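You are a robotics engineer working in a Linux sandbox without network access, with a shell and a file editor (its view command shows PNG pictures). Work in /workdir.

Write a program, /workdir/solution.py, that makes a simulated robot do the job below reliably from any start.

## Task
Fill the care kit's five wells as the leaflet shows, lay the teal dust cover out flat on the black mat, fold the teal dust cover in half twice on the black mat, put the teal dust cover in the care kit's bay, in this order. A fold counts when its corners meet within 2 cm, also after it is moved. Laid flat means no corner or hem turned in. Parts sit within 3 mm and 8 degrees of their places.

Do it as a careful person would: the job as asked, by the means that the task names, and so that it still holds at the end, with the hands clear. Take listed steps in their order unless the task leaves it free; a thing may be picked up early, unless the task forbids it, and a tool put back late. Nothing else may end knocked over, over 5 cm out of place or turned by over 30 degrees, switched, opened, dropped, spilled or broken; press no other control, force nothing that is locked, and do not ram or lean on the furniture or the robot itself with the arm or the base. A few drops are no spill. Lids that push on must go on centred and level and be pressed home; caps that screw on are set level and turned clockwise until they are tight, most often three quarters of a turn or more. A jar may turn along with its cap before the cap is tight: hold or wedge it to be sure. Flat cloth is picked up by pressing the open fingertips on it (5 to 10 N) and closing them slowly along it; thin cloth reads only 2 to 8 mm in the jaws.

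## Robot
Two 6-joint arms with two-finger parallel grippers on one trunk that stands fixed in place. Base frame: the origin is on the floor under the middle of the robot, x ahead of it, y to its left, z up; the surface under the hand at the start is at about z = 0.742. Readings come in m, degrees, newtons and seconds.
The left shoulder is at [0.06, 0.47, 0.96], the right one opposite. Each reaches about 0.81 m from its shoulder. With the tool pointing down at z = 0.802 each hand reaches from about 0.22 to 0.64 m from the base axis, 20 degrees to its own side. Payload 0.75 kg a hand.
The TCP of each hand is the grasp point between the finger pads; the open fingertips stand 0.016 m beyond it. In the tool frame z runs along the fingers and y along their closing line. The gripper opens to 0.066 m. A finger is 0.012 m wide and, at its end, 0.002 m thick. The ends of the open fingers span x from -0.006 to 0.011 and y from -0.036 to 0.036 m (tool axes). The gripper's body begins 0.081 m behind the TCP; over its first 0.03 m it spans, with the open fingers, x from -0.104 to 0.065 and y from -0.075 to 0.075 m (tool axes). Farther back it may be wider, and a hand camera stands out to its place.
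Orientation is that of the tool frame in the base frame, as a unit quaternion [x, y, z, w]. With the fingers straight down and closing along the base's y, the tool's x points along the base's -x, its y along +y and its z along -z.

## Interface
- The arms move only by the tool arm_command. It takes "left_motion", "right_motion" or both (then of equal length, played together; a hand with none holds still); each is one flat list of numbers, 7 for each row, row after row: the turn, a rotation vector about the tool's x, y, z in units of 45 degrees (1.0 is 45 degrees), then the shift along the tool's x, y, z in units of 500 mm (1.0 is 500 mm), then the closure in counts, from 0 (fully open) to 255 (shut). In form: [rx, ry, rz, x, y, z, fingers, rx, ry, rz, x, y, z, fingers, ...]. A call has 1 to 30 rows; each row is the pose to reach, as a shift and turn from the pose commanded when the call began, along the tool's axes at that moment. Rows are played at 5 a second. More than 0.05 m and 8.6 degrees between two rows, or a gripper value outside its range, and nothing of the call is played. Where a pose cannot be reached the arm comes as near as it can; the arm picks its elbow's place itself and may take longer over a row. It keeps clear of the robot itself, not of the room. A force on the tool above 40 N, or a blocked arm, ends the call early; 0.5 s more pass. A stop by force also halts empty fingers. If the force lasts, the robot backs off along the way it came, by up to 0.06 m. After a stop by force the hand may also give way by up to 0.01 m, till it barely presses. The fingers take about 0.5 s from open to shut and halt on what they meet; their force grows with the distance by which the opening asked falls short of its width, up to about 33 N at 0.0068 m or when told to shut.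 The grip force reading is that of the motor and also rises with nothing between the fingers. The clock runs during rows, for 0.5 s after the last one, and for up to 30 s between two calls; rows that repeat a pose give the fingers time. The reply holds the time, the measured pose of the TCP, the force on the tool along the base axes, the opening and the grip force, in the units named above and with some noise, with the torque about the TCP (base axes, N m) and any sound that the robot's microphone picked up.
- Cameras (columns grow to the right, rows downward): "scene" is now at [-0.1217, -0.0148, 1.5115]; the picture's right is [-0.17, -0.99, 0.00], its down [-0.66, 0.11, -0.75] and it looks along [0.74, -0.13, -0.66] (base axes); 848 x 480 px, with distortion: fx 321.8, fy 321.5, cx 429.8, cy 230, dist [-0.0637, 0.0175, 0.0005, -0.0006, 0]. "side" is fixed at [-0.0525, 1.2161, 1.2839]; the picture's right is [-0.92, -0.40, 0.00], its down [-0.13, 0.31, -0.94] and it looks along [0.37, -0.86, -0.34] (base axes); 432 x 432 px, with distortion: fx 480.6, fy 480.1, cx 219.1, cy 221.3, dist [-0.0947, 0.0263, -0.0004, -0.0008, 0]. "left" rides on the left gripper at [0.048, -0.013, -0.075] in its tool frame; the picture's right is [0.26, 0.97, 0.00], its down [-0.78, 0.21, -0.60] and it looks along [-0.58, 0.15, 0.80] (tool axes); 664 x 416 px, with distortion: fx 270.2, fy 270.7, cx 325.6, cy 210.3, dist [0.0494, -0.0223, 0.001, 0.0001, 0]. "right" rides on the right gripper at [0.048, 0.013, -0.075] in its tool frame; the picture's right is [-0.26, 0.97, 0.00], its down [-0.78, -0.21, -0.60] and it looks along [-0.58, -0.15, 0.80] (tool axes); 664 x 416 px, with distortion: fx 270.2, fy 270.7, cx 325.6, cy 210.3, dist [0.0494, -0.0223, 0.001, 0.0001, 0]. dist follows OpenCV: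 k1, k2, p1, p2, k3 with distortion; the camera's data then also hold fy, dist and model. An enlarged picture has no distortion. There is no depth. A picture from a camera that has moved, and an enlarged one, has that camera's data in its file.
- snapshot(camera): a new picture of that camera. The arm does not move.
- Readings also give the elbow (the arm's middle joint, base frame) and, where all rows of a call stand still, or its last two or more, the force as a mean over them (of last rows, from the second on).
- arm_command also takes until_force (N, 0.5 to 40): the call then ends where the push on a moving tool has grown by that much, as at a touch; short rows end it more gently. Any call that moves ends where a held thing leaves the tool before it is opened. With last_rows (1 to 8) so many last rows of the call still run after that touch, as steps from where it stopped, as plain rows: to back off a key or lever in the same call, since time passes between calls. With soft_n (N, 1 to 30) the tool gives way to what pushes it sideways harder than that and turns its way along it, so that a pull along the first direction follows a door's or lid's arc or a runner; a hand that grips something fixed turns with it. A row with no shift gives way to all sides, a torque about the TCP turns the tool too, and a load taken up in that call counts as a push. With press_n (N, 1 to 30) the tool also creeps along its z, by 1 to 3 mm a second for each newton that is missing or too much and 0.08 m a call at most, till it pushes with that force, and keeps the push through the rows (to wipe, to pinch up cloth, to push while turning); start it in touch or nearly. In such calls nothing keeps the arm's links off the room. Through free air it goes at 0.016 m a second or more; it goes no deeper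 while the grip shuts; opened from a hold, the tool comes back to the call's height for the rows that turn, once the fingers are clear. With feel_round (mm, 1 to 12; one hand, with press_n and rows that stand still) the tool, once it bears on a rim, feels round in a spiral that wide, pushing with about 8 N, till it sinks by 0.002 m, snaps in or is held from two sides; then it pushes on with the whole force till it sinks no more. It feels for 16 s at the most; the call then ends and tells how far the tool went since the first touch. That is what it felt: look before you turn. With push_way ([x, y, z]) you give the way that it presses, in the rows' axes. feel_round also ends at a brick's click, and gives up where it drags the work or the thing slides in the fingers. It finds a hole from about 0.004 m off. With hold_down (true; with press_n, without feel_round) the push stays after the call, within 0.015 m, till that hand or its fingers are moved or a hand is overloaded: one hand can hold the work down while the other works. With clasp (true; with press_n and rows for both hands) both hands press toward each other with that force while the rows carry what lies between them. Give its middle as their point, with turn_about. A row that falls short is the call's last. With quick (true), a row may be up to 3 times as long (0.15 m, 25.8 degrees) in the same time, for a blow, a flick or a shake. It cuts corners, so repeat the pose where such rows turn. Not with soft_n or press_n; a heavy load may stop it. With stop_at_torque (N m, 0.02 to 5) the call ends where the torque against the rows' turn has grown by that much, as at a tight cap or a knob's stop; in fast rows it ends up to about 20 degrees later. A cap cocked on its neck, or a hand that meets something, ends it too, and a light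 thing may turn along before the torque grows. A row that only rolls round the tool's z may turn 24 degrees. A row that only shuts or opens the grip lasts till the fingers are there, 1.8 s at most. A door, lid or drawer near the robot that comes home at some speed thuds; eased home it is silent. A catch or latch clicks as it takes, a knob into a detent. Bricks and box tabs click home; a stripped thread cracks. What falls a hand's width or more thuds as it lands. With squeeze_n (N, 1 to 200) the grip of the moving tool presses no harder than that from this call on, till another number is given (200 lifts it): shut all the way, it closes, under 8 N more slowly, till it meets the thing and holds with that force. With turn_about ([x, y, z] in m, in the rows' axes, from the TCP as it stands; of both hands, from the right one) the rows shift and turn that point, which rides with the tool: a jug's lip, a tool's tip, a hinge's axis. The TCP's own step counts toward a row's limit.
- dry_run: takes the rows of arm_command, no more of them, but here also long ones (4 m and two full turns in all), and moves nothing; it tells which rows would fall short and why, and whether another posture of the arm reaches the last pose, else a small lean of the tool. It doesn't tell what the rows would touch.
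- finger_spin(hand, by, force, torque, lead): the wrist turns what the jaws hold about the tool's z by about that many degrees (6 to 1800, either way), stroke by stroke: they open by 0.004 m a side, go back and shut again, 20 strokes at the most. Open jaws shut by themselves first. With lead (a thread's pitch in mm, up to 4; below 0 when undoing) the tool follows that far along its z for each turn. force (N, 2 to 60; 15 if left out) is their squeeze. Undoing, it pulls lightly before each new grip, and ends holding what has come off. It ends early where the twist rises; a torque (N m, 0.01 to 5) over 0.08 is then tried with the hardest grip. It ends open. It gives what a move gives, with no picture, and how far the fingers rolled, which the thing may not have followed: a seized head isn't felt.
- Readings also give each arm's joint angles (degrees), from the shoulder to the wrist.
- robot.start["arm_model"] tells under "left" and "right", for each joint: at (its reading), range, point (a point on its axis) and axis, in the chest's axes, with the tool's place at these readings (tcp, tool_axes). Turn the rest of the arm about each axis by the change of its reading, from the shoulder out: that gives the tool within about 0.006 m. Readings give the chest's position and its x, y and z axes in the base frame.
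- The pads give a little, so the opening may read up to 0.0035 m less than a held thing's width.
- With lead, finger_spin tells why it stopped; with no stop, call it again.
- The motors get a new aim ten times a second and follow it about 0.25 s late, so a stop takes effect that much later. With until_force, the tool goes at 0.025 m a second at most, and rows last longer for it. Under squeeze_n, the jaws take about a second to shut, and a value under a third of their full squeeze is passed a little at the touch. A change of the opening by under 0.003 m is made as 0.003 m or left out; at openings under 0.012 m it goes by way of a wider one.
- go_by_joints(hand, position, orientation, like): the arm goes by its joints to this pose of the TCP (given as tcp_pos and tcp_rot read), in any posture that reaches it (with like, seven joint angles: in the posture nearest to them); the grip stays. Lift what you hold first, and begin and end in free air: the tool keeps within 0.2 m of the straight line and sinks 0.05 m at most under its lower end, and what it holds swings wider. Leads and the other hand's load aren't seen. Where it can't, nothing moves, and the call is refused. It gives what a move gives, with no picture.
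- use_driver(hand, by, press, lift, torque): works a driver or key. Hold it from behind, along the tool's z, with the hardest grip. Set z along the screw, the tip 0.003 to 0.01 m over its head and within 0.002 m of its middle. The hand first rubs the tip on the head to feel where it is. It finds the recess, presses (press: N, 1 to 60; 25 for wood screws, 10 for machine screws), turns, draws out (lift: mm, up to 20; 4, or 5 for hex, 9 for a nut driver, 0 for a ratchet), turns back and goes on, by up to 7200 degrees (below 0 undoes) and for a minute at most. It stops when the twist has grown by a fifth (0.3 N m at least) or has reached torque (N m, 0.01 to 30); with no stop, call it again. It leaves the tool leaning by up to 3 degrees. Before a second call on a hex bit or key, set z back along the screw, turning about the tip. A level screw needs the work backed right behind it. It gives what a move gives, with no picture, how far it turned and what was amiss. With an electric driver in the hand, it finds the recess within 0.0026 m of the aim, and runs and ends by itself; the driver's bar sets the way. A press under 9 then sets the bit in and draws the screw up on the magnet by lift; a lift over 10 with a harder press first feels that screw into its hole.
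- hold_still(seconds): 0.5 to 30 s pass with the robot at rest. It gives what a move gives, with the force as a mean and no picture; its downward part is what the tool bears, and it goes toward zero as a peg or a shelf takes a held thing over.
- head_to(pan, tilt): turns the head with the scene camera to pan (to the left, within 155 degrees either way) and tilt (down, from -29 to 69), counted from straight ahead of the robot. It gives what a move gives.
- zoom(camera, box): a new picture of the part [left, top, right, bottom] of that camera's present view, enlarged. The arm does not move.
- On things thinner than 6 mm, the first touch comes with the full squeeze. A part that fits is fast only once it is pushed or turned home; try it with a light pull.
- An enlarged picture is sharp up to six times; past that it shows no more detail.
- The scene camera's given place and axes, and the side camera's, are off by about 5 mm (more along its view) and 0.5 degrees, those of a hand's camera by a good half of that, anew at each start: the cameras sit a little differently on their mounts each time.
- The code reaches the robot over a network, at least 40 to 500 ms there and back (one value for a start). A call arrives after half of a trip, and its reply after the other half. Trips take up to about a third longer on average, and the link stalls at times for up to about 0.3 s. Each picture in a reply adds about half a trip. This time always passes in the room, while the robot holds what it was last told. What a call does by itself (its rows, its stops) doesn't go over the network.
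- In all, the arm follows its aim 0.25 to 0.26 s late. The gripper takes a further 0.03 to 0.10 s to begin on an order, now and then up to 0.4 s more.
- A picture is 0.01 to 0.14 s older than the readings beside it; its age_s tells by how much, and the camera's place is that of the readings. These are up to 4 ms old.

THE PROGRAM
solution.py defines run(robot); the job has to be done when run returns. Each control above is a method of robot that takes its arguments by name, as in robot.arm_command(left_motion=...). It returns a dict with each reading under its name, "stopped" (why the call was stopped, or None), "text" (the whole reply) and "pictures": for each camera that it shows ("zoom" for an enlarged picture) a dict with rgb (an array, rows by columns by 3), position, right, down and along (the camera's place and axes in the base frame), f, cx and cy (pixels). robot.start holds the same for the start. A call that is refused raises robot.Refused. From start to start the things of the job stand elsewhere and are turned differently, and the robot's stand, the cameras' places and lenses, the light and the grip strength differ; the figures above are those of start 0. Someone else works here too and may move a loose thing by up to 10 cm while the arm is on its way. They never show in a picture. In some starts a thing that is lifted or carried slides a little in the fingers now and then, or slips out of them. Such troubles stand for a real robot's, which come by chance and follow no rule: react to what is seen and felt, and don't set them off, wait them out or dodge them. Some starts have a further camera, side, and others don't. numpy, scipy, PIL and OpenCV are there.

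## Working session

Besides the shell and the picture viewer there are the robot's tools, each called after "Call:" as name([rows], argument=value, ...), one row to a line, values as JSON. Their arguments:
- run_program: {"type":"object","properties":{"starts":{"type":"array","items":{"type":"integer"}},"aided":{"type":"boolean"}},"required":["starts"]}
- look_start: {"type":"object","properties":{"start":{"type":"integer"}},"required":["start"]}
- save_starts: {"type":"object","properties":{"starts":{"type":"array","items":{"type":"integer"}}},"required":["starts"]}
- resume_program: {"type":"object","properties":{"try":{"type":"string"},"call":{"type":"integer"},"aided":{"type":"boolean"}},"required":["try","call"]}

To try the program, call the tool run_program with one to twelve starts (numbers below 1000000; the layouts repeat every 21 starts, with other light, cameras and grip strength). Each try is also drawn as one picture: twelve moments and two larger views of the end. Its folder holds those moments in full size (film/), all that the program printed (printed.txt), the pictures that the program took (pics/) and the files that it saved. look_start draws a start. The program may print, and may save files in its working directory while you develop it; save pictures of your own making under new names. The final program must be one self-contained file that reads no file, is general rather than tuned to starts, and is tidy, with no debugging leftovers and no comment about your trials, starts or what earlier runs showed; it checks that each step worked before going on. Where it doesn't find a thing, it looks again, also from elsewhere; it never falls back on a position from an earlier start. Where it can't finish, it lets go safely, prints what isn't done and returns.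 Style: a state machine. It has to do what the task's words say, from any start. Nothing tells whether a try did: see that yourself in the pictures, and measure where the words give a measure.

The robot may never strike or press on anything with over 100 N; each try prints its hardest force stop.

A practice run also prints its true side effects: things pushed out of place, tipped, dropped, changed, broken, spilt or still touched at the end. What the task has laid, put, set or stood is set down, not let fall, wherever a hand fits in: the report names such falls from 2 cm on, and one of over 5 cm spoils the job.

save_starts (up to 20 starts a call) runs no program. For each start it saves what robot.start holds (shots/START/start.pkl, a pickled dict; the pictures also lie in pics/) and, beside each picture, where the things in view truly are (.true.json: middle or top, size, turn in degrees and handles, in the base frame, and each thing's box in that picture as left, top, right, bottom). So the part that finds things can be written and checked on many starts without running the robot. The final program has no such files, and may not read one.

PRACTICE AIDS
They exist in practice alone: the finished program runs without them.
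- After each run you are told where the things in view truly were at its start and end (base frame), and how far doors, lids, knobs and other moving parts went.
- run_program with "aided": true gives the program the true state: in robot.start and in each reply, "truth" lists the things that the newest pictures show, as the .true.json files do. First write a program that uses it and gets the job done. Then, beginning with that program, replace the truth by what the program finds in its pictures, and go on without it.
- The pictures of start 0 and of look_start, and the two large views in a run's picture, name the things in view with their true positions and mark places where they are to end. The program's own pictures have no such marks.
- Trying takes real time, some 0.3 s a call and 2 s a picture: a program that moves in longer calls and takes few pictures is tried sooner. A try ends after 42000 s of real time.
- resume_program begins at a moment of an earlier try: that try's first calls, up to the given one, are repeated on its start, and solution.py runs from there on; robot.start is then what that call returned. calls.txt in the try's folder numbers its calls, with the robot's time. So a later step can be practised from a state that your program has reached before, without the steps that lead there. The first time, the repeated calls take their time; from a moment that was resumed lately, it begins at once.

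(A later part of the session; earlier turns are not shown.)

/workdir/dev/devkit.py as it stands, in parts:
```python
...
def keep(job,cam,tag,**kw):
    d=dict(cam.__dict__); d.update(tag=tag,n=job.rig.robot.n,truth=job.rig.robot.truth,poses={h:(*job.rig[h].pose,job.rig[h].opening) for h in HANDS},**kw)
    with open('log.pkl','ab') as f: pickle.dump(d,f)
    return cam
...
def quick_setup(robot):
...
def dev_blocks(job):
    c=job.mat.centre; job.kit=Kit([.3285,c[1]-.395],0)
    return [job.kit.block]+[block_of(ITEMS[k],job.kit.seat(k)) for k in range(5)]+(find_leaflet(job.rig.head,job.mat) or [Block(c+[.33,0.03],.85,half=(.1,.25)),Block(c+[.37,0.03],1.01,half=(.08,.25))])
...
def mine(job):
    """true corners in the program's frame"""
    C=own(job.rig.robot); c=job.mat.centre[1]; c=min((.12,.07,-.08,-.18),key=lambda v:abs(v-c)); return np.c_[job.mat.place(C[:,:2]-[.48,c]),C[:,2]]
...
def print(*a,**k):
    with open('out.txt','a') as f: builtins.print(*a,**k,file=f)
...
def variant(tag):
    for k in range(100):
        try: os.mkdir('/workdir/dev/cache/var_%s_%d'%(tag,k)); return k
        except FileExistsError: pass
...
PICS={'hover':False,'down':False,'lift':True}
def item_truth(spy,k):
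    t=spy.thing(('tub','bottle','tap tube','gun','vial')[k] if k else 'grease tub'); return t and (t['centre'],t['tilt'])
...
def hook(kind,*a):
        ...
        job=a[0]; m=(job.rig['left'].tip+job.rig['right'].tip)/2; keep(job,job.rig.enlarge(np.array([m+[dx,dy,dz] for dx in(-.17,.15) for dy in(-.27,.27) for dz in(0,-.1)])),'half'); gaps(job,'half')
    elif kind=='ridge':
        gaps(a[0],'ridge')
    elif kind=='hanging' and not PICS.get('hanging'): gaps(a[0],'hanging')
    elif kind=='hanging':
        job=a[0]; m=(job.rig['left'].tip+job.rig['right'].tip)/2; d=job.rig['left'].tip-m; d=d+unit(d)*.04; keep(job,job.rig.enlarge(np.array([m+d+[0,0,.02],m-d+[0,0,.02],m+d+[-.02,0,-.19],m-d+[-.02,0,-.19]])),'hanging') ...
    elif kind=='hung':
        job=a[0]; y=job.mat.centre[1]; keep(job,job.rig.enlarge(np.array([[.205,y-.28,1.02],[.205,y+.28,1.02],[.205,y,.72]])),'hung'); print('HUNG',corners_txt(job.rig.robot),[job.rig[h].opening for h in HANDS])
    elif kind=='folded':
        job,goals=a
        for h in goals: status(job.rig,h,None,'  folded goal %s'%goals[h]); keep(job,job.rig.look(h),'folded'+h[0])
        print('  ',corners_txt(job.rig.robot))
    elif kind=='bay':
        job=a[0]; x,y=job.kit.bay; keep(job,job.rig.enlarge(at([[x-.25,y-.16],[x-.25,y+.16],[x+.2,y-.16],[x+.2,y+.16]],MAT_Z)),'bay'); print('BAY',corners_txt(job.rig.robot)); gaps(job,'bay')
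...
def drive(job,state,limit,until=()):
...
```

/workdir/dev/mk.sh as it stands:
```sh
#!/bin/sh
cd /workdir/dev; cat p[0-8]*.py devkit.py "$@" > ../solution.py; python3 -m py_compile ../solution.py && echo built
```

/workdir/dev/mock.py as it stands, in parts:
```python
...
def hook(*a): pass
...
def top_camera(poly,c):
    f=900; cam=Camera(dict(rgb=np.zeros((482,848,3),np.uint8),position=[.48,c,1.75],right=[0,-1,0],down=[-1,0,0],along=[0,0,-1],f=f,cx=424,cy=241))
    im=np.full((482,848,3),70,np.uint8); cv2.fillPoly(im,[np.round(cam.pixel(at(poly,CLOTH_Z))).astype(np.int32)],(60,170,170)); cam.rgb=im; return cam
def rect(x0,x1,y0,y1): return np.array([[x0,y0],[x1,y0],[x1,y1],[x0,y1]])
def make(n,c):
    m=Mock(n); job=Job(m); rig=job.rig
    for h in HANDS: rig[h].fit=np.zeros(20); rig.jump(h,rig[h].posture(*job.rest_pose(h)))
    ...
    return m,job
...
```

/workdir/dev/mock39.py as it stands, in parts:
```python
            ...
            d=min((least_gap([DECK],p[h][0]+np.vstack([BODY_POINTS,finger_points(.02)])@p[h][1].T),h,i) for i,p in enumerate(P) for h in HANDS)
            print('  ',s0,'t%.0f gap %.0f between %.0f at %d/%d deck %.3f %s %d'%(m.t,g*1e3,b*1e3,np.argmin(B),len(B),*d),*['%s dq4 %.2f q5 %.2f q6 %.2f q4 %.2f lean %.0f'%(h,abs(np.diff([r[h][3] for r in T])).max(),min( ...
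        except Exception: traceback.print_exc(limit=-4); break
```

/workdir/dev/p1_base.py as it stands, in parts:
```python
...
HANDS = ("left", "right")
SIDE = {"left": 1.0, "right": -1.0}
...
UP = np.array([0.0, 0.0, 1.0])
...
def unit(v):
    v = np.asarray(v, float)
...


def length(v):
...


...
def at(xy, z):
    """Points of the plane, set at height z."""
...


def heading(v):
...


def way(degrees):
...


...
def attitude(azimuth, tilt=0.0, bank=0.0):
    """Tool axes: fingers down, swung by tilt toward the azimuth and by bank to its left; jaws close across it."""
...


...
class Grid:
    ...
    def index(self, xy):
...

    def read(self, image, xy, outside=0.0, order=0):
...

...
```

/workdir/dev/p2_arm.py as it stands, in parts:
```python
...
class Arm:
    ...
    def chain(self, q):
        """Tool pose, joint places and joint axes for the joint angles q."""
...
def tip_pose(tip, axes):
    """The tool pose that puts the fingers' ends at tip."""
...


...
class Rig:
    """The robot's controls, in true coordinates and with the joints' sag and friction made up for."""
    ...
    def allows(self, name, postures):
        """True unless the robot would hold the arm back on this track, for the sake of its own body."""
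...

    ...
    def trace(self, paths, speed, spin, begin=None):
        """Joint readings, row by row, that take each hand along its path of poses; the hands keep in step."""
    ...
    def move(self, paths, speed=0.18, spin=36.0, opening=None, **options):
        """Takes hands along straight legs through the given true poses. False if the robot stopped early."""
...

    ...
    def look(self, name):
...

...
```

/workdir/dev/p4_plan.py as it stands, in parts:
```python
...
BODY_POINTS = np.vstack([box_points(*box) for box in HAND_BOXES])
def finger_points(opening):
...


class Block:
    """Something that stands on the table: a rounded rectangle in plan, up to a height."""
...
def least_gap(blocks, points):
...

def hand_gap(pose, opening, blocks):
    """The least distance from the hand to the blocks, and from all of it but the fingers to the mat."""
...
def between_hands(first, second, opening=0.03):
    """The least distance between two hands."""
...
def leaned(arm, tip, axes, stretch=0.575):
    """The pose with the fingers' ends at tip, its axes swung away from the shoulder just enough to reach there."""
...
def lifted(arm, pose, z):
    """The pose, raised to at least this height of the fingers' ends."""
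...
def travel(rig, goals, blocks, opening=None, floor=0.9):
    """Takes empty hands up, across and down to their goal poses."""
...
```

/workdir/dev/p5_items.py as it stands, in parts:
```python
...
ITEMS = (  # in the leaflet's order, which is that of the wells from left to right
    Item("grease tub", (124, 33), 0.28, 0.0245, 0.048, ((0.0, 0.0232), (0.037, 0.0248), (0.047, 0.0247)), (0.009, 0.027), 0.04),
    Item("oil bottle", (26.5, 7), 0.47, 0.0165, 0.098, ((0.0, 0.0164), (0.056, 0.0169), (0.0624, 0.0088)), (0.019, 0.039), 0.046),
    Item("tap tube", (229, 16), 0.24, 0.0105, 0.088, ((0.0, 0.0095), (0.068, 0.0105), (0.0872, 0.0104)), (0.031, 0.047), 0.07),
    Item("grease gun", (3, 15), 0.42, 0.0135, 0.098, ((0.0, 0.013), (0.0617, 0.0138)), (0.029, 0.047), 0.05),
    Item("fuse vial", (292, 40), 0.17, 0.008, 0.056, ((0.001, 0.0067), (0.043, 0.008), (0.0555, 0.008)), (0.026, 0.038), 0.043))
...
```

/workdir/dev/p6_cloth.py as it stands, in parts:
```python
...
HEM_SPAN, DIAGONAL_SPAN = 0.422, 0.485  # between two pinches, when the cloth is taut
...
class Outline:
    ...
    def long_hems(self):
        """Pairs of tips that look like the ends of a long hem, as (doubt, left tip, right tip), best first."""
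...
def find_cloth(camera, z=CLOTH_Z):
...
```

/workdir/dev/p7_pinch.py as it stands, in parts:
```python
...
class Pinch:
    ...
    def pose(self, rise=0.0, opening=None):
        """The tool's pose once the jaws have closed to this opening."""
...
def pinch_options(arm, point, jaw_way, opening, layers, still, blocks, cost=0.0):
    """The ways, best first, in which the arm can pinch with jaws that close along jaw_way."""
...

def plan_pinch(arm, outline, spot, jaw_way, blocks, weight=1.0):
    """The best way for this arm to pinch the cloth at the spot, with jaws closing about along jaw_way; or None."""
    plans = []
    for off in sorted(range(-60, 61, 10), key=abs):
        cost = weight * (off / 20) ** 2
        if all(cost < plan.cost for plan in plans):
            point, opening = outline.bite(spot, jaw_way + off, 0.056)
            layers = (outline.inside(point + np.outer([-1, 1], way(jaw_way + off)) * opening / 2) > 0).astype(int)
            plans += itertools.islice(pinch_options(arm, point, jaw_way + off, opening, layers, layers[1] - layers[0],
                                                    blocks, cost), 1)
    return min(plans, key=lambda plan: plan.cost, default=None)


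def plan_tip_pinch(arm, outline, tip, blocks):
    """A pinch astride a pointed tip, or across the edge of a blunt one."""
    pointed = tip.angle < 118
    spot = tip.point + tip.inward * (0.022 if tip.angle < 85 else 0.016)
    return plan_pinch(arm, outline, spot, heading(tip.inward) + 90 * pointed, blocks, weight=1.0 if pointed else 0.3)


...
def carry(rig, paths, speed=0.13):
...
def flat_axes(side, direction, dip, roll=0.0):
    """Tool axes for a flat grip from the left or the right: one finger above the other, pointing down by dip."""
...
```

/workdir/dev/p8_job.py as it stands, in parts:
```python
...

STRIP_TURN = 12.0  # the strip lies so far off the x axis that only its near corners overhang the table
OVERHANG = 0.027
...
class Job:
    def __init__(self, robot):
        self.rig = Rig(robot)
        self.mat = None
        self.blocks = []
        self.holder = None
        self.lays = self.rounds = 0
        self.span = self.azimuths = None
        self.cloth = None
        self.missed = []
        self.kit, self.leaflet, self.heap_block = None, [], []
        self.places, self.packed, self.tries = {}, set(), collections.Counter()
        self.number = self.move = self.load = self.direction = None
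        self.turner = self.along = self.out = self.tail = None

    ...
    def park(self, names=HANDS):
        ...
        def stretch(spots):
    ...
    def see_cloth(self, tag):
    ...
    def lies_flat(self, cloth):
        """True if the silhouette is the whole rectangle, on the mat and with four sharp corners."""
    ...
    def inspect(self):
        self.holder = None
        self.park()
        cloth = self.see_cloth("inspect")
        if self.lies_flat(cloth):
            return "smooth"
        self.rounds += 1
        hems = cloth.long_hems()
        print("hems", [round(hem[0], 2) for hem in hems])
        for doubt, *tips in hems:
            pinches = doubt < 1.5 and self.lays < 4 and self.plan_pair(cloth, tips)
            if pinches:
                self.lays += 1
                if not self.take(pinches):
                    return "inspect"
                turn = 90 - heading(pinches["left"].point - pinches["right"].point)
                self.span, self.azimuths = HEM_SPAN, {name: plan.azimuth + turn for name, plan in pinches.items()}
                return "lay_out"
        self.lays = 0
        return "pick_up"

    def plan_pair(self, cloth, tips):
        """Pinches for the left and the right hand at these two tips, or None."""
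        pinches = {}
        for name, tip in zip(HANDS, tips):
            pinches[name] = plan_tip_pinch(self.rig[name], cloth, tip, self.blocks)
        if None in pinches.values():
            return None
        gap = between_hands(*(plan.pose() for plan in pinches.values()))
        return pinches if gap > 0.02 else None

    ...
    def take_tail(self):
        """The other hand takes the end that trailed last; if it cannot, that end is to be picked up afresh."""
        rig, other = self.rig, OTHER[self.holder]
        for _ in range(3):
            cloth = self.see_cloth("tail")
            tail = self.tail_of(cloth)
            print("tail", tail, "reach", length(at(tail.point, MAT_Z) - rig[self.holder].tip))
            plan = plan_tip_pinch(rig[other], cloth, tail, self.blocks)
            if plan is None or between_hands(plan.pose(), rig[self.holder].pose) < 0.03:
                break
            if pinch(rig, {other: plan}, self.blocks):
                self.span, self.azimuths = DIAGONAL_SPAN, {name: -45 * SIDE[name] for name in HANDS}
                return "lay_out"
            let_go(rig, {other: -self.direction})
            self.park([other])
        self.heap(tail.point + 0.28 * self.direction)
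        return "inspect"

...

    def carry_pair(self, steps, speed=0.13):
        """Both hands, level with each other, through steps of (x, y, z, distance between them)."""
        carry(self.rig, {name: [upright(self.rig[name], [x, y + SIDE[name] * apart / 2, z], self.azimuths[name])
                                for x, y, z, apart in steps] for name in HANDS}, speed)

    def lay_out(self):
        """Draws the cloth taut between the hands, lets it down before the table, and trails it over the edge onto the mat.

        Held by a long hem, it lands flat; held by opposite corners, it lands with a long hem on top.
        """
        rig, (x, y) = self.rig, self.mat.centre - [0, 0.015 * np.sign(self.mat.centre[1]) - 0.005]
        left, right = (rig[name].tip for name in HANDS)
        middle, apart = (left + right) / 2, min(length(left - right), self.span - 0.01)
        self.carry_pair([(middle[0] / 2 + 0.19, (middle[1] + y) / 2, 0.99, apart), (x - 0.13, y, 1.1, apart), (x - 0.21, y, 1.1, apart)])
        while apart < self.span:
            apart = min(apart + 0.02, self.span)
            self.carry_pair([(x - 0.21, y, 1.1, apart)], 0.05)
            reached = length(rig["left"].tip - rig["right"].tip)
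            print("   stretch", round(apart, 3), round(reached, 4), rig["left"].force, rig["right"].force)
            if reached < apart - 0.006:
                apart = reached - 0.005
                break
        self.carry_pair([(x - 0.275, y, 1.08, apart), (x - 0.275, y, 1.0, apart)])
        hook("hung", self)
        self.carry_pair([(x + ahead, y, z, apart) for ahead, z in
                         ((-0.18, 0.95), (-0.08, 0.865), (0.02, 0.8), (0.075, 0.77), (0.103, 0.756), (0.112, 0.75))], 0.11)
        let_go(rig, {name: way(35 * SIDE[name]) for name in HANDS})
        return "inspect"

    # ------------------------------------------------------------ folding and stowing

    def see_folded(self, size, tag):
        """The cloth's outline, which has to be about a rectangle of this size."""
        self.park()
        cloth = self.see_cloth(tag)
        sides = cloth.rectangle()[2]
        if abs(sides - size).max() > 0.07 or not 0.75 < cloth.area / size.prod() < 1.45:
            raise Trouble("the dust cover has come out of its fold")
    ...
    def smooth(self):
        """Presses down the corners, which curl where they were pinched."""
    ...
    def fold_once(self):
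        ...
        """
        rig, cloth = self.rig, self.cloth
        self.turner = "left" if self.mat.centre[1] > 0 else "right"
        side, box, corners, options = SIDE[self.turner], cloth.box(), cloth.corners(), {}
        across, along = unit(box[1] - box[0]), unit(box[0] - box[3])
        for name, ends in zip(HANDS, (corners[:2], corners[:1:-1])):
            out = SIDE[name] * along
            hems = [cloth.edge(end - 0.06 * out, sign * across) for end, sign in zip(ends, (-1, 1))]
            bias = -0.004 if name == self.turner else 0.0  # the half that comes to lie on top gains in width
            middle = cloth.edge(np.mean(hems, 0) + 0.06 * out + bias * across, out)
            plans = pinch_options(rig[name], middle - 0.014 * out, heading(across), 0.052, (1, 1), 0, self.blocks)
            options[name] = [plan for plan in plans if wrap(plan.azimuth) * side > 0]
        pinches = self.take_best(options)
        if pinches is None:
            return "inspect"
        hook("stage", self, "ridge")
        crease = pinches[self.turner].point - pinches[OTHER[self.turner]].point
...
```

```bash
cd /workdir/dev; cp p8_job.py old_p8_083.txt; cp p7_pinch.py old_p7_083.txt; python3 - <<'EOF'
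import re
s=open('p7_pinch.py').read()
s=s.replace('''def plan_pinch(arm, outline, spot, jaw_way, blocks, weight=1.0):
    """The best way for this arm to pinch the cloth at the spot, with jaws closing about along jaw_way; or None."""''','''def plan_pinch(arm, outline, spot, jaw_way, blocks, weight, facing):
    """The best way for this arm to pinch the cloth at the spot, with jaws closing about along jaw_way; or None.

    If facing is a point, the hand's azimuth has to be toward it.
    """''')
s=s.replace('''            plans += itertools.islice(pinch_options(arm, point, jaw_way + off, opening, layers, layers[1] - layers[0],
                                                    blocks, cost), 1)''','''            options = pinch_options(arm, point, jaw_way + off, opening, layers, layers[1] - layers[0], blocks, cost)
            plans += itertools.islice((plan for plan in options
                                       if facing is None or way(plan.azimuth) @ unit(facing[:2] - spot) > -0.1), 1)''')
s=s.replace('def plan_tip_pinch(arm, outline, tip, blocks):','def plan_tip_pinch(arm, outline, tip, blocks, facing=None):')
s=s.replace('blocks, weight=1.0 if pointed else 0.3)','blocks, 1.0 if pointed else 0.3, facing)')
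s+='''

def draw_out(rig, names, opening=0.018):
    """Opens leaning jaws above their lower fingers, and draws them back from the cloth."""
    paths = {}
    for name in names:
        tip, axes = rig[name].tip, rig[name].pose[1]
        tip, back = tip + axes[:, 1] * np.clip(3 * axes[2, 1], -1, 1) * opening / 2, -at(unit(axes[:2, 2]), 0.0)
        paths[name] = [leaned(rig[name], tip + away * back + up * UP, axes, 0.588) for away, up in ((0, 0), (0.03, 0.004), (0.045, 0.05))]
    rig.move({name: path[:1] for name, path in paths.items()}, 0.02, opening=opening)
    rig.move({name: path[1:] for name, path in paths.items()}, 0.06)
'''
open('p7_pinch.py','w').write(s)
s=open('p8_job.py').read()
a=s.index('    def carry_pair('); b=s.index('    # ------------------------------------------------------------ folding and stowing')
s=s[:a]+'''    def carry_pair(self, steps, speed=0.13):
        """Both hands, pointing toward each other, through steps of (x, y, z, distance between them, dip, roll)."""
        carry(self.rig, {name: [leaned(self.rig[name], np.array([x, y + SIDE[name] * apart / 2, z]),
                                       flat_axes(SIDE[name], -90, dip, roll - 90), 0.58)
                                for x, y, z, apart, dip, roll in steps] for name in HANDS}, speed)

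    def lay_out(self):
        """Draws the cloth taut between the hands, lets it down before the table, and trails it over the edge onto the mat.

        Held by a long hem, it lands flat; held by opposite corners, it lands with a long hem on top.
        """
        rig, (x, y) = self.rig, self.mat.centre - [0, 0.015 * np.sign(self.mat.centre[1]) - 0.005]
        left, right = (rig[name].tip for name in HANDS)
        middle, apart = (left + right) / 2, min(length(left - right), self.span - 0.01)
        self.carry_pair([(middle[0] / 2 + 0.19, (middle[1] + y) / 2, 0.99, apart, 75, 0), (x - 0.13, y, 1.1, apart, 65, 0),
                         (x - 0.21, y, 1.1, apart, 62, 0)])
        while apart < self.span:
            apart = min(apart + 0.02, self.span)
            self.carry_pair([(x - 0.21, y, 1.1, apart, 62, 0)], 0.05)
            reached = length(rig["left"].tip - rig["right"].tip)
            print("   stretch", round(apart, 3), round(reached, 4), rig["left"].force, rig["right"].force)
            if reached < apart - 0.006:
                apart = reached - 0.005
                break
        self.carry_pair([(x - 0.275, y, 1.08, apart, 62, 0), (x - 0.275, y, 1.01, apart, 62, 0)])
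        hook("hung", self)
        self.carry_pair([(x + ahead, y, z, apart, dip, ROLL * share) for ahead, z, dip, share in (
            (-0.18, 0.95, 60, 0.15), (-0.08, 0.865, 58, 0.4), (0.02, 0.8, 56, 0.7), (0.075, 0.77, DIP, 0.9), (0.103, 0.757, DIP, 1),
            (0.112, 0.752, DIP, 1))], 0.11)
        hook("laid", self)
        draw_out(rig, HANDS)
        return "inspect"

'''+s[b:]
s=s.replace('STRIP_TURN = 12.0','ROLL, DIP = 90, 55\nSTRIP_TURN = 12.0')
s=s.replace('''                turn = 90 - heading(pinches["left"].point - pinches["right"].point)
                self.span, self.azimuths = HEM_SPAN, {name: plan.azimuth + turn for name, plan in pinches.items()}
''','''                self.span = HEM_SPAN
''')
s=s.replace('self.span, self.azimuths = DIAGONAL_SPAN, {name: -45 * SIDE[name] for name in HANDS}','self.span = DIAGONAL_SPAN')
s=s.replace('self.span = self.azimuths = None','self.span = None')
s=s.replace('''        for name, tip in zip(HANDS, tips):
            pinches[name] = plan_tip_pinch(self.rig[name], cloth, tip, self.blocks)''','''        for name, tip, other in zip(HANDS, tips, tips[::-1]):
            pinches[name] = plan_tip_pinch(self.rig[name], cloth, tip, self.blocks, other.point)''')
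s=s.replace('plan = plan_tip_pinch(rig[other], cloth, tail, self.blocks)','plan = plan_tip_pinch(rig[other], cloth, tail, self.blocks, rig[self.holder].tip)')
s=s.replace('bias = -0.004 if name','bias = 0.001 if name')
open('p8_job.py','w').write(s)
EOF
cat mock.py | head -80; cat off.py | head -30
```

```text
# kinematic stand-in for the robot, to catch errors and reach problems offline
from off import *
import traceback
def hook(*a): pass
import off; off.hook=hook
class Mock:
    class Refused(Exception): pass
    def __init__(s,n):
        s.start=pickle.load(open(f'/workdir/shots/{n}/start.pkl','rb')); s.A={h:Arm(h,s.start) for h in HANDS}; s.t=0; s.n=0
        s.q={h:s.A[h].q.copy() for h in HANDS}; s.aim={h:s.q[h].copy() for h in HANDS}; s.w={h:.066 for h in HANDS}; s.held=.002; s.trace=[]
        for a in s.A.values(): a.fit=np.zeros(20)
    def reply(s):
        r=dict(stopped=None,t=s.t); s.n+=1
        for h in HANDS:
            r[h+'_joint angles']=np.insert(np.degrees(s.q[h]),2,0); r[h+'_tcp_pos']=s.A[h].chain(s.q[h])[0]; r[h+'_width']=s.w[h]; r[h+'_wrist_force']=[0,0,0]; r[h+'_gripper_force']=0
        return r
    def step(s,h,aim):
        s.aim[h]=aim; sag,trail=s.A[h].play(aim); s.q[h]=np.clip(s.q[h],aim+sag-trail,aim+sag+trail)
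    def ik(s,h,pos,R,q):
        a=s.A[h]; q=q.copy()
        for _ in range(30):
            p,ax,pts,ways=a.chain(q); e=np.r_[pos-p,rotvec(R@ax.T)]
            if abs(e).max()<1e-7: return q
            q+=np.linalg.solve(a.jacobian(p,pts,ways).T@a.jacobian(p,pts,ways)+1e-9*np.eye(6),a.jacobian(p,pts,ways).T@e)
        raise RuntimeError('ik')
    def arm_command(s,left_motion=None,right_motion=None,**k):
        M={h:np.reshape(m,(-1,7)) for h,m in(('left',left_motion),('right',right_motion)) if m is not None}
        base={h:s.A[h].chain(s.aim[h])[:2] for h in M}; n=len(next(iter(M.values()))); assert n<=30 and all(len(m)==n for m in M.values())
        for i in range(n):
            for h,m in M.items():
                p,R=base[h]; P=p+R@m[i,3:6]*.5; Q=R@rot(np.radians(m[i,:3]*45)); p0,R0=s.A[h].chain(s.aim[h])[:2]
                assert length(P-p0)<=.05 and np.degrees(length(rotvec(R0.T@Q)))<=8.6 and 0<=m[i,6]<=255
                s.step(h,s.ik(h,P,Q,s.aim[h])); s.w[h]=max(.066*(1-m[i,6]/255),s.held)
            s.trace.append({h:s.q[h].copy() for h in HANDS})
        s.t+=.2*n+.8; return s.reply()
    def go_by_joints(s,hand,position,orientation,like):
        s.step(hand,np.radians(np.array(like)[JOINTS])); s.t+=2; return s.reply()
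    def hold_still(s,seconds): s.t+=seconds; return s.reply()
def top_camera(poly,c):
    f=900; cam=Camera(dict(rgb=np.zeros((482,848,3),np.uint8),position=[.48,c,1.75],right=[0,-1,0],down=[-1,0,0],along=[0,0,-1],f=f,cx=424,cy=241))
    im=np.full((482,848,3),70,np.uint8); cv2.fillPoly(im,[np.round(cam.pixel(at(poly,CLOTH_Z))).astype(np.int32)],(60,170,170)); cam.rgb=im; return cam
def rect(x0,x1,y0,y1): return np.array([[x0,y0],[x1,y0],[x1,y1],[x0,y1]])
def make(n,c):
    m=Mock(n); job=Job(m); rig=job.rig
    for h in HANDS: rig[h].fit=np.zeros(20); rig.jump(h,rig[h].posture(*job.rest_pose(h)))
    job.mat=Mat([.48,c],0); cc=job.mat.centre; job.bay=cc+[.035,-.395]
    job.kit=Kit([.3285,c-.395],0); job.blocks=[job.kit.block]+[block_of(ITEMS[k],job.kit.seat(k)) for k in range(5)]+[Block(cc+[.33,0.03],.85,half=(.1,.25)),Block(cc+[.37,0.03],1.01,half=(.08,.25))]
    return m,job
if __name__=='__main__':
  for style in ('across','perp'):
   off.PARAMS.update(style=style,closing='rows' if style=='across' else 'shift')
   for c in (.12,.07,-.08,-.18):
    m,job=make(0,c); y=c-.015*np.sign(c)+.005; S={}
    def see(tag):
        if tag=='inspect': S['k']=S.get('k',0)+1
        k=S['k']
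        if tag=='inspect' and k==1: P=np.array([[.35,c+.03],[.35,c-.03],[.5,c-.07],[.6,c],[.45,c+.04]])
        elif tag=='inspect' and k==2: P=np.array([[.58,c+.26],[.35,c+.1],[.4,c+.02],[.35,c-.08],[.58,c-.22]]); P=np.array([[.58,c+.26],[.35,c-.085],[.58,c-.22]]) if style=='across' else np.array([[.58,c+.26],[.35,c+.125],[.58,c-.22]])
        elif tag=='inspect': P=rect(.305,.605,y-.21,y+.21)
        elif tag[:4]=='tail':
            d=job.direction; S['t']=S.get('t',0)+1
            if tag=='tail': S['tail']=job.rig[job.holder].tip[:2]-d*(.33 if S['t']==1 else .44)
            t=S['tail']; P=np.array([t,t+d*.1+normal_of(d)*.07,t+d*.25,t+d*.1-normal_of(d)*.07])
        elif tag=='fold1': P=rect(.305,.455,y-.21,y+.21)
        else: P=rect(.305,.455,*sorted([y,y-.21*np.sign(c)]))
        job.cloth=find_cloth(top_camera(P,c)); return job.cloth
    job.see_cloth=see; state='inspect'; seq=[]
    try:
        while state:
            k0=len(m.trace); s0=state; state=getattr(job,state)()
            g=min([hand_gap(m.A[h].chain(r[h])[:2],.03,job.blocks[1:]) for r in m.trace[k0::3] for h in HANDS]+[1]); b=min([between_hands(*[m.A[h].chain(r[h])[:2] for h in HANDS]) for r in m.trace[k0::3]]+[1])
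            seq.append('%s(%.0f g%.0f b%.0f)'%(s0,m.t,g*1e3,b*1e3))
    except Exception: traceback.print_exc(limit=-4)
    print(style,c,*seq)
# offline helpers: loads the program's parts and logged pictures
import glob,sys,pickle
for fn in sorted(glob.glob('/workdir/dev/p[0-8]*.py')): exec(compile(open(fn).read(),fn,'exec'))
np.set_printoptions(precision=4,suppress=True,linewidth=200)
from view import load,sheet
def cam_of(e):
    c=Camera.__new__(Camera); c.__dict__.update({k:v for k,v in e.items() if k in('rgb','pos','axes','focal','centre','lens','size','mount','q','opening')}); return c
def tr(e,n='cover'):
    for t in e['truth'] or []:
        if n in t['name']: return t
def mark(im,cam,xy,col,r=3,z=None):
    for p in np.atleast_2d(xy):
        u=cam.pixel(p if len(p)==3 else at(p,z or CLOTH_Z)); cv2.circle(im,(int(round(u[0])),int(round(u[1]))),r,col,-1 if r<3 else 1)
```

```bash
cd /workdir/dev; cat > mock40.py <<'EOF'
from mock import *
G=off.__dict__
Rig.enlarge=lambda *a:None; Rig.look=lambda *a:None
G['print']=lambda *a,**k:None
DECK=Block((0,0),.895,half=(.157,.8))
def report(m,job,k0,s0):
    T=m.trace[k0:] or [m.q]; P=[{h:m.A[h].chain(r[h])[:2] for h in HANDS} for r in T]
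    g=min((hand_gap(p[h],.02,job.blocks),h,i) for i,p in enumerate(P) for h in HANDS); B=[between_hands(*p.values(),0.) for p in P]; b=min(B)
    d=min((least_gap([DECK],p[h][0]+np.vstack([BODY_POINTS,finger_points(.02)])@p[h][1].T),h,i) for i,p in enumerate(P) for h in HANDS)
    print('  ',s0,'t%.0f gap %.3f %s %d'%(m.t,*g),'between %.0f at %d/%d deck %.3f %s %d'%(b*1e3,np.argmin(B),len(B),*d),*['%s dq4 %.2f q5 %.2f q6 %.2f q4 %.2f minstr %.2f'%(h,abs(np.diff([r[h][3] for r in T+T[-1:]])).max(),min(abs(r[h][4]) for r in T),max(abs(r[h][5]) for r in T),max(abs(r[h][3]) for r in T),min(m.A[h].stretch(*p[h]) for p in P)) for h in HANDS])
if __name__=='__main__':
  def hk(kind,*a):
    if kind=='laid': print('      laid',[(h,round(heading(a[0].rig[h].pose[1][:,2])),round(np.degrees(np.arcsin(-a[0].rig[h].pose[1][2,2])))) for h in HANDS])
  G['hook']=hk
  for roll in (0,90):
   G['ROLL']=roll
   for c in (.12,.07,-.08,-.18):
    for shape in 'LRN':
     m,job=make(0,c); y=c-.015*np.sign(c)+.005
     P={'L':np.array([[.58,y+.25],[.345,y-.115],[.58,y-.24]]),'R':np.array([[.58,y+.24],[.345,y+.115],[.58,y-.25]]),'N':rect(.305,.56,y-.21,y+.22)}[shape]
     def see(tag): job.cloth=find_cloth(top_camera(P,c)); return job.cloth
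     job.see_cloth=see; print('==',roll,c,shape)
     try:
        st=job.inspect()
        if st!='lay_out': print('  no pair',st,[round(h[0],2) for h in job.cloth.long_hems()]); continue
        if shape=='N': job.span=DIAGONAL_SPAN
        k0=len(m.trace); job.lay_out(); report(m,job,k0,'lay')
     except Exception: traceback.print_exc(limit=-2)
EOF
python3 mock40.py 2>&1 | cut -c1-220
```

```text
== 0 0.12 L
      laid [('left', -90, 55), ('right', 82, 50)]
   lay t36 gap 0.000 right 48 between 146 at 0/57 deck 0.114 right 27 left dq4 0.03 q5 0.93 q6 1.98 q4 0.75 minstr 0.29 right dq4 0.08 q5 0.76 q6 1.71 q4 0.82 minstr 0.39
== 0 0.12 R
      laid [('left', -90, 55), ('right', 82, 50)]
   lay t35 gap 0.000 right 48 between 170 at 1/57 deck 0.114 right 27 left dq4 0.03 q5 0.80 q6 1.98 q4 0.75 minstr 0.29 right dq4 0.08 q5 0.76 q6 1.71 q4 0.82 minstr 0.39
== 0 0.12 N
      laid [('left', -90, 55), ('right', 88, 54)]
   lay t37 gap 0.000 right 47 between 100 at 51/56 deck 0.064 right 0 left dq4 0.04 q5 0.68 q6 2.03 q4 0.73 minstr 0.28 right dq4 0.04 q5 0.76 q6 1.61 q4 0.74 minstr 0.37
== 0 0.07 L
      laid [('left', -90, 55), ('right', 90, 55)]
   lay t35 gap 0.003 right 52 between 146 at 0/57 deck 0.114 right 27 left dq4 0.03 q5 0.87 q6 1.89 q4 0.77 minstr 0.30 right dq4 0.04 q5 0.77 q6 1.62 q4 0.75 minstr 0.36
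== 0 0.07 R
      laid [('left', -90, 55), ('right', 90, 55)]
   lay t35 gap 0.003 right 52 between 178 at 1/57 deck 0.114 right 27 left dq4 0.03 q5 0.87 q6 1.89 q4 0.77 minstr 0.30 right dq4 0.04 q5 0.77 q6 1.62 q4 0.75 minstr 0.36
== 0 0.07 N
      laid [('left', -90, 55), ('right', 90, 55)]
   lay t37 gap 0.000 right 47 between 100 at 51/56 deck 0.064 right 0 left dq4 0.04 q5 0.71 q6 1.95 q4 0.76 minstr 0.29 right dq4 0.04 q5 0.79 q6 1.70 q4 0.76 minstr 0.34
== 0 -0.08 L
      laid [('left', -90, 55), ('right', 90, 55)]
   lay t35 gap 0.006 right 48 between 180 at 2/57 deck 0.114 right 27 left dq4 0.04 q5 0.77 q6 1.62 q4 0.75 minstr 0.36 right dq4 0.03 q5 0.86 q6 1.89 q4 0.77 minstr 0.30
== 0 -0.08 R
      laid [('left', -90, 55), ('right', 90, 55)]
   lay t36 gap 0.006 right 48 between 146 at 0/57 deck 0.114 right 27 left dq4 0.04 q5 0.77 q6 1.62 q4 0.75 minstr 0.36 right dq4 0.03 q5 0.87 q6 1.89 q4 0.77 minstr 0.30
== 0 -0.08 N
      laid [('left', -90, 55), ('right', 90, 55)]
   lay t37 gap 0.003 right 51 between 100 at 51/56 deck 0.064 right 0 left dq4 0.04 q5 0.79 q6 1.70 q4 0.76 minstr 0.34 right dq4 0.04 q5 0.72 q6 1.95 q4 0.76 minstr 0.29
== 0 -0.18 L
      laid [('left', -76, 42), ('right', 90, 55)]
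   lay t36 gap 0.006 right 48 between 185 at 2/58 deck 0.114 left 27 left dq4 0.17 q5 0.70 q6 1.93 q4 1.05 minstr 0.43 right dq4 0.03 q5 0.75 q6 2.06 q4 0.72 minstr 0.28
== 0 -0.18 R
      laid [('left', -76, 42), ('right', 90, 55)]
   lay t35 gap 0.006 right 47 between 161 at 0/57 deck 0.101 left 0 left dq4 0.17 q5 0.70 q6 1.93 q4 1.05 minstr 0.43 right dq4 0.03 q5 0.99 q6 2.06 q4 0.72 minstr 0.28
== 0 -0.18 N
      laid [('left', -80, 48), ('right', 90, 55)]
   lay t37 gap 0.003 right 52 between 100 at 52/57 deck 0.064 right 0 left dq4 0.10 q5 0.76 q6 1.73 q4 0.85 minstr 0.40 right dq4 0.04 q5 0.66 q6 2.11 q4 0.69 minstr 0.28
== 90 0.12 L
      laid [('left', -90, 55), ('right', 82, 50)]
   lay t36 gap 0.000 right 48 between 146 at 0/59 deck 0.114 right 27 left dq4 0.03 q5 0.94 q6 1.44 q4 0.75 minstr 0.29 right dq4 0.08 q5 0.76 q6 0.80 q4 0.81 minstr 0.39
== 90 0.12 R
      laid [('left', -90, 55), ('right', 82, 50)]
   lay t35 gap 0.000 right 48 between 170 at 1/59 deck 0.114 right 27 left dq4 0.03 q5 0.80 q6 1.41 q4 0.75 minstr 0.29 right dq4 0.08 q5 0.76 q6 1.08 q4 0.81 minstr 0.39
== 90 0.12 N
      laid [('left', -90, 55), ('right', 88, 54)]
   lay t37 gap 0.000 right 45 between 100 at 53/58 deck 0.064 right 0 left dq4 0.04 q5 0.68 q6 1.52 q4 0.73 minstr 0.28 right dq4 0.04 q5 0.77 q6 0.86 q4 0.73 minstr 0.37
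== 90 0.07 L
      laid [('left', -90, 55), ('right', 90, 55)]
   lay t36 gap 0.001 right 54 between 146 at 0/59 deck 0.114 right 27 left dq4 0.03 q5 0.87 q6 1.33 q4 0.77 minstr 0.30 right dq4 0.04 q5 0.78 q6 0.91 q4 0.75 minstr 0.36
== 90 0.07 R
      laid [('left', -90, 55), ('right', 90, 55)]
   lay t36 gap 0.001 right 54 between 178 at 1/59 deck 0.114 right 27 left dq4 0.03 q5 0.87 q6 1.25 q4 0.77 minstr 0.30 right dq4 0.04 q5 0.78 q6 1.35 q4 0.75 minstr 0.36
== 90 0.07 N
      laid [('left', -90, 55), ('right', 90, 55)]
   lay t37 gap 0.000 right 45 between 100 at 53/58 deck 0.064 right 0 left dq4 0.04 q5 0.71 q6 1.35 q4 0.76 minstr 0.29 right dq4 0.04 q5 0.79 q6 0.99 q4 0.76 minstr 0.34
== 90 -0.08 L
      laid [('left', -90, 55), ('right', 90, 55)]
   lay t36 gap 0.011 left 50 between 180 at 2/59 deck 0.114 right 27 left dq4 0.04 q5 0.78 q6 1.36 q4 0.75 minstr 0.36 right dq4 0.03 q5 0.86 q6 1.25 q4 0.77 minstr 0.30
== 90 -0.08 R
      laid [('left', -90, 55), ('right', 90, 55)]
   lay t36 gap 0.011 left 50 between 146 at 0/59 deck 0.114 right 27 left dq4 0.04 q5 0.78 q6 0.91 q4 0.75 minstr 0.36 right dq4 0.03 q5 0.88 q6 1.33 q4 0.77 minstr 0.30
== 90 -0.08 N
      laid [('left', -90, 55), ('right', 90, 55)]
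   lay t37 gap 0.000 right 52 between 100 at 53/58 deck 0.064 right 0 left dq4 0.04 q5 0.79 q6 0.99 q4 0.76 minstr 0.34 right dq4 0.04 q5 0.72 q6 1.35 q4 0.75 minstr 0.29
== 90 -0.18 L
      laid [('left', -75, 40), ('right', 90, 55)]
   lay t37 gap 0.003 left 48 between 185 at 2/59 deck 0.114 left 27 left dq4 0.20 q5 0.68 q6 1.07 q4 1.13 minstr 0.43 right dq4 0.03 q5 0.75 q6 1.60 q4 0.71 minstr 0.28
== 90 -0.18 R
      laid [('left', -75, 40), ('right', 90, 55)]
   lay t35 gap 0.003 left 47 between 161 at 0/58 deck 0.101 left 0 left dq4 0.20 q5 0.68 q6 0.74 q4 1.13 minstr 0.43 right dq4 0.03 q5 1.00 q6 1.60 q4 0.71 minstr 0.28
== 90 -0.18 N
      laid [('left', -79, 47), ('right', 90, 55)]
   lay t38 gap 0.000 right 53 between 100 at 54/59 deck 0.064 right 0 left dq4 0.12 q5 0.76 q6 0.73 q4 0.90 minstr 0.40 right dq4 0.04 q5 0.66 q6 1.80 q4 0.69 minstr 0.28
```

```bash
cd /workdir/dev; python3 - <<'EOF'
s=open('p7_pinch.py').read()
s+='''

def pointing_in(arm, tip, dip, roll):
    """The pose at tip in which the fingers point across to the other side, as far as the reach allows."""
    for direction in range(-90, -44, 2):
        axes = flat_axes(SIDE[arm.name], direction, dip, roll)
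        if arm.stretch(*tip_pose(tip, axes)) < 0.58:
            break
    return leaned(arm, np.asarray(tip), axes, 0.582)
'''
open('p7_pinch.py','w').write(s)
s=open('p8_job.py').read()
s=s.replace('''leaned(self.rig[name], np.array([x, y + SIDE[name] * apart / 2, z]),
                                       flat_axes(SIDE[name], -90, dip, roll - 90), 0.58)''','''pointing_in(self.rig[name], [x, y + SIDE[name] * apart / 2, z], dip, roll - 90)''')
s=s.replace('ROLL, DIP = 90, 55','ROLL, DIP = 90, 58').replace('(-0.08, 0.865, 58, 0.4), (0.02, 0.8, 56, 0.7)','(-0.08, 0.865, 60, 0.4), (0.02, 0.8, 60, 0.7)')
open('p8_job.py','w').write(s)
s=open('devkit.py').read()
s=s.replace("    elif kind=='folded':","""    elif kind=='laid':
        job=a[0]; C=mine(job); print('LAID roll',ROLL,[(np.round((C[np.argmin(length(C-job.rig[h].tip))]-job.rig[h].tip)*[1,SIDE[h],1]*1e3).tolist(),round(job.rig[h].opening*1e3,1)) for h in HANDS])
        if job.span==HEM_SPAN: keep(job,job.rig.look('left'),'laid')
    elif kind=='folded':""")
open('devkit.py','w').write(s)
EOF
python3 mock40.py 2>&1 | cut -c1-120 | grep -A2 -E "0.12 [LN]|0.18 L"
cat > exp40.py <<'EOF'
def run(robot):
    global JOB,ROLL
    spy,job,rig=quick_setup(robot); JOB=job; PICS.clear()
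    ROLL=(0,90)[variant('r84')%2]
    job.blocks=dev_blocks(job); drive(job,'inspect',spy.t+150,('smooth',))
    if job.holder is None and job.lies_flat(job.cloth): job.smooth(); job.park(); job.see_cloth('inspect_smooth')
EOF
./mk.sh exp40.py
```

```text
== 0 0.12 L
      laid [('left', -90, 58), ('right', 78, 58)]
   lay t36 gap 0.001 right 51 between 146 at 0/57 deck 0.114 right 27 left dq4 0.03 q5 0.92 q6 1.90 q4 0.68 minstr 0.29 
--
== 0 0.12 N
      laid [('left', -90, 58), ('right', 86, 58)]
   lay t37 gap 0.000 right 47 between 100 at 51/56 deck 0.064 right 0 left dq4 0.04 q5 0.68 q6 1.96 q4 0.66 minstr 0.28 
--
== 0 -0.18 L
      laid [('left', -58, 58), ('right', 90, 58)]
   lay t37 gap 0.011 right 50 between 185 at 2/59 deck 0.114 left 27 left dq4 0.08 q5 0.61 q6 1.24 q4 0.55 minstr 0.43 r
--
== 90 0.12 L
      laid [('left', -90, 58), ('right', 78, 58)]
   lay t36 gap 0.001 right 54 between 146 at 0/60 deck 0.114 right 27 left dq4 0.03 q5 0.92 q6 1.44 q4 0.67 minstr 0.29 
--
== 90 0.12 N
      laid [('left', -90, 58), ('right', 86, 58)]
   lay t37 gap 0.000 right 45 between 100 at 54/58 deck 0.064 right 0 left dq4 0.04 q5 0.68 q6 1.52 q4 0.66 minstr 0.28 
--
== 90 -0.18 L
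      laid [('left', -58, 58), ('right', 90, 58)]
   lay t37 gap 0.011 right 52 between 185 at 2/62 deck 0.114 left 27 left dq4 0.08 q5 0.63 q6 1.07 q4 0.55 minstr 0.43 r
built
```

```bash
cd /workdir/dev; python3 - <<'EOF'
s=open('p8_job.py').read()
s=s.replace('rig, (x, y) = self.rig, self.mat.centre - [0, 0.015 * np.sign(self.mat.centre[1]) - 0.005]','rig, (x, y) = self.rig, self.mat.centre + [0, self.span / 2 - 0.206]')
open('p8_job.py','w').write(s)
s=open('p7_pinch.py').read()
s=s.replace('''        tip, back = tip + axes[:, 1] * np.clip(3 * axes[2, 1], -1, 1) * opening / 2, -at(unit(axes[:2, 2]), 0.0)
        paths[name] = [leaned(rig[name], tip + away * back + up * UP, axes, 0.588) for away, up in ((0, 0), (0.03, 0.004), (0.045, 0.05))]
''','''        tip = tip + axes[:, 1] * np.clip(3 * axes[2, 1], -1, 1) * opening / 2
        paths[name] = [leaned(rig[name], tip - back * axes[:, 2], axes, 0.588) for back in (0.0, 0.07)]
''')
open('p7_pinch.py','w').write(s)
s=open('mock40.py').read()
s=s.replace("g=min((hand_gap(p[h],.02,job.blocks),h,i) for i,p in enumerate(P) for h in HANDS)","g=min((hand_gap(p[h],.0,[b]),h+str(j),i) for i,p in enumerate(P) for h in HANDS for j,b in enumerate(job.blocks))").replace("for roll in (0,90)","for roll in (90,)")
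open('mock40.py','w').write(s)
EOF
python3 mock40.py 2>&1 | cut -c1-120 | grep -A2 -E " [LN]$"
```

```text
== 90 0.12 L
      laid [('left', -90, 58), ('right', 74, 58)]
   lay t36 gap 0.011 left6 49 between 146 at 0/59 deck 0.114 right 27 left dq4 0.03 q5 0.94 q6 1.46 q4 0.67 minstr 0.28 
--
== 90 0.12 N
      laid [('left', -90, 58), ('right', 74, 58)]
   lay t38 gap 0.017 left6 49 between 100 at 58/59 deck 0.064 right 0 left dq4 0.04 q5 0.68 q6 1.77 q4 0.63 minstr 0.28 
== 90 0.07 L
      laid [('left', -90, 58), ('right', 86, 58)]
   lay t36 gap 0.011 left6 48 between 146 at 0/58 deck 0.114 right 27 left dq4 0.03 q5 0.88 q6 1.33 q4 0.69 minstr 0.29 
--
== 90 0.07 N
      laid [('left', -90, 58), ('right', 86, 58)]
   lay t37 gap 0.016 right6 47 between 100 at 56/57 deck 0.064 right 0 left dq4 0.04 q5 0.71 q6 1.51 q4 0.66 minstr 0.28
== 90 -0.08 L
      laid [('left', -86, 58), ('right', 90, 58)]
   lay t36 gap 0.013 left6 52 between 180 at 2/59 deck 0.114 left 28 left dq4 0.04 q5 0.78 q6 1.36 q4 0.64 minstr 0.37 r
--
== 90 -0.08 N
      laid [('left', -90, 58), ('right', 90, 58)]
   lay t37 gap 0.014 right6 50 between 100 at 56/57 deck 0.064 right 0 left dq4 0.04 q5 0.81 q6 1.03 q4 0.68 minstr 0.33
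== 90 -0.18 L
      laid [('left', -46, 58), ('right', 90, 58)]
   lay t38 gap 0.015 right6 58 between 185 at 3/65 deck 0.114 left 29 left dq4 0.11 q5 0.64 q6 1.35 q4 0.54 minstr 0.44 
--
== 90 -0.18 N
      laid [('left', -78, 58), ('right', 90, 58)]
   lay t37 gap 0.014 right6 51 between 100 at 57/58 deck 0.064 right 0 left dq4 0.04 q5 0.78 q6 0.76 q4 0.61 minstr 0.39
```

```bash
cd /workdir/dev; cat >> devkit.py <<'EOF'
def clear_items(job):
    rig=job.rig; arm=rig['left']; c=job.mat.centre[1]; P=[]
    for k in range(5):
        t=item_truth(rig.robot,k)
        if t and t[0][1]<c+.45: P.append((np.array(t[0][:2]),ITEMS[k].radius))
    path=[]
    for p,r in sorted(P,key=lambda e:-e[0][1]):
        w=ITEMS[0].radius; a=p-[0,r+.018]; b=np.array([min(p[0],.66),c+.49])
        path+=[leaned(arm,at(s,z),attitude(-90,0),.58) for s,z in((a,.87),(a,.752),(b,.752),(b-[0,.02],.87))]
    if not path: return
    try:
        travel(rig,{'left':path[0]},job.blocks,.018)
        for i in range(0,len(path),4):
            if not rig.move({'left':path[i:i+4]},.22): rig.move({'left':[lifted(arm,arm.pose,.9)]})
    except Trouble as e: print('clear',e)
    job.park()
EOF
cat > exp40.py <<'EOF'
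def run(robot):
    global JOB,ROLL
    spy,job,rig=quick_setup(robot); JOB=job; PICS.clear()
    ROLL=(0,90)[variant('r84')%2]
    job.blocks=dev_blocks(job); clear_items(job); drive(job,'inspect',spy.t+135,('smooth',))
    if job.holder is None and job.lies_flat(job.cloth): job.smooth(); job.park(); job.see_cloth('inspect_smooth')
EOF
./mk.sh exp40.py
```

```text
built
```

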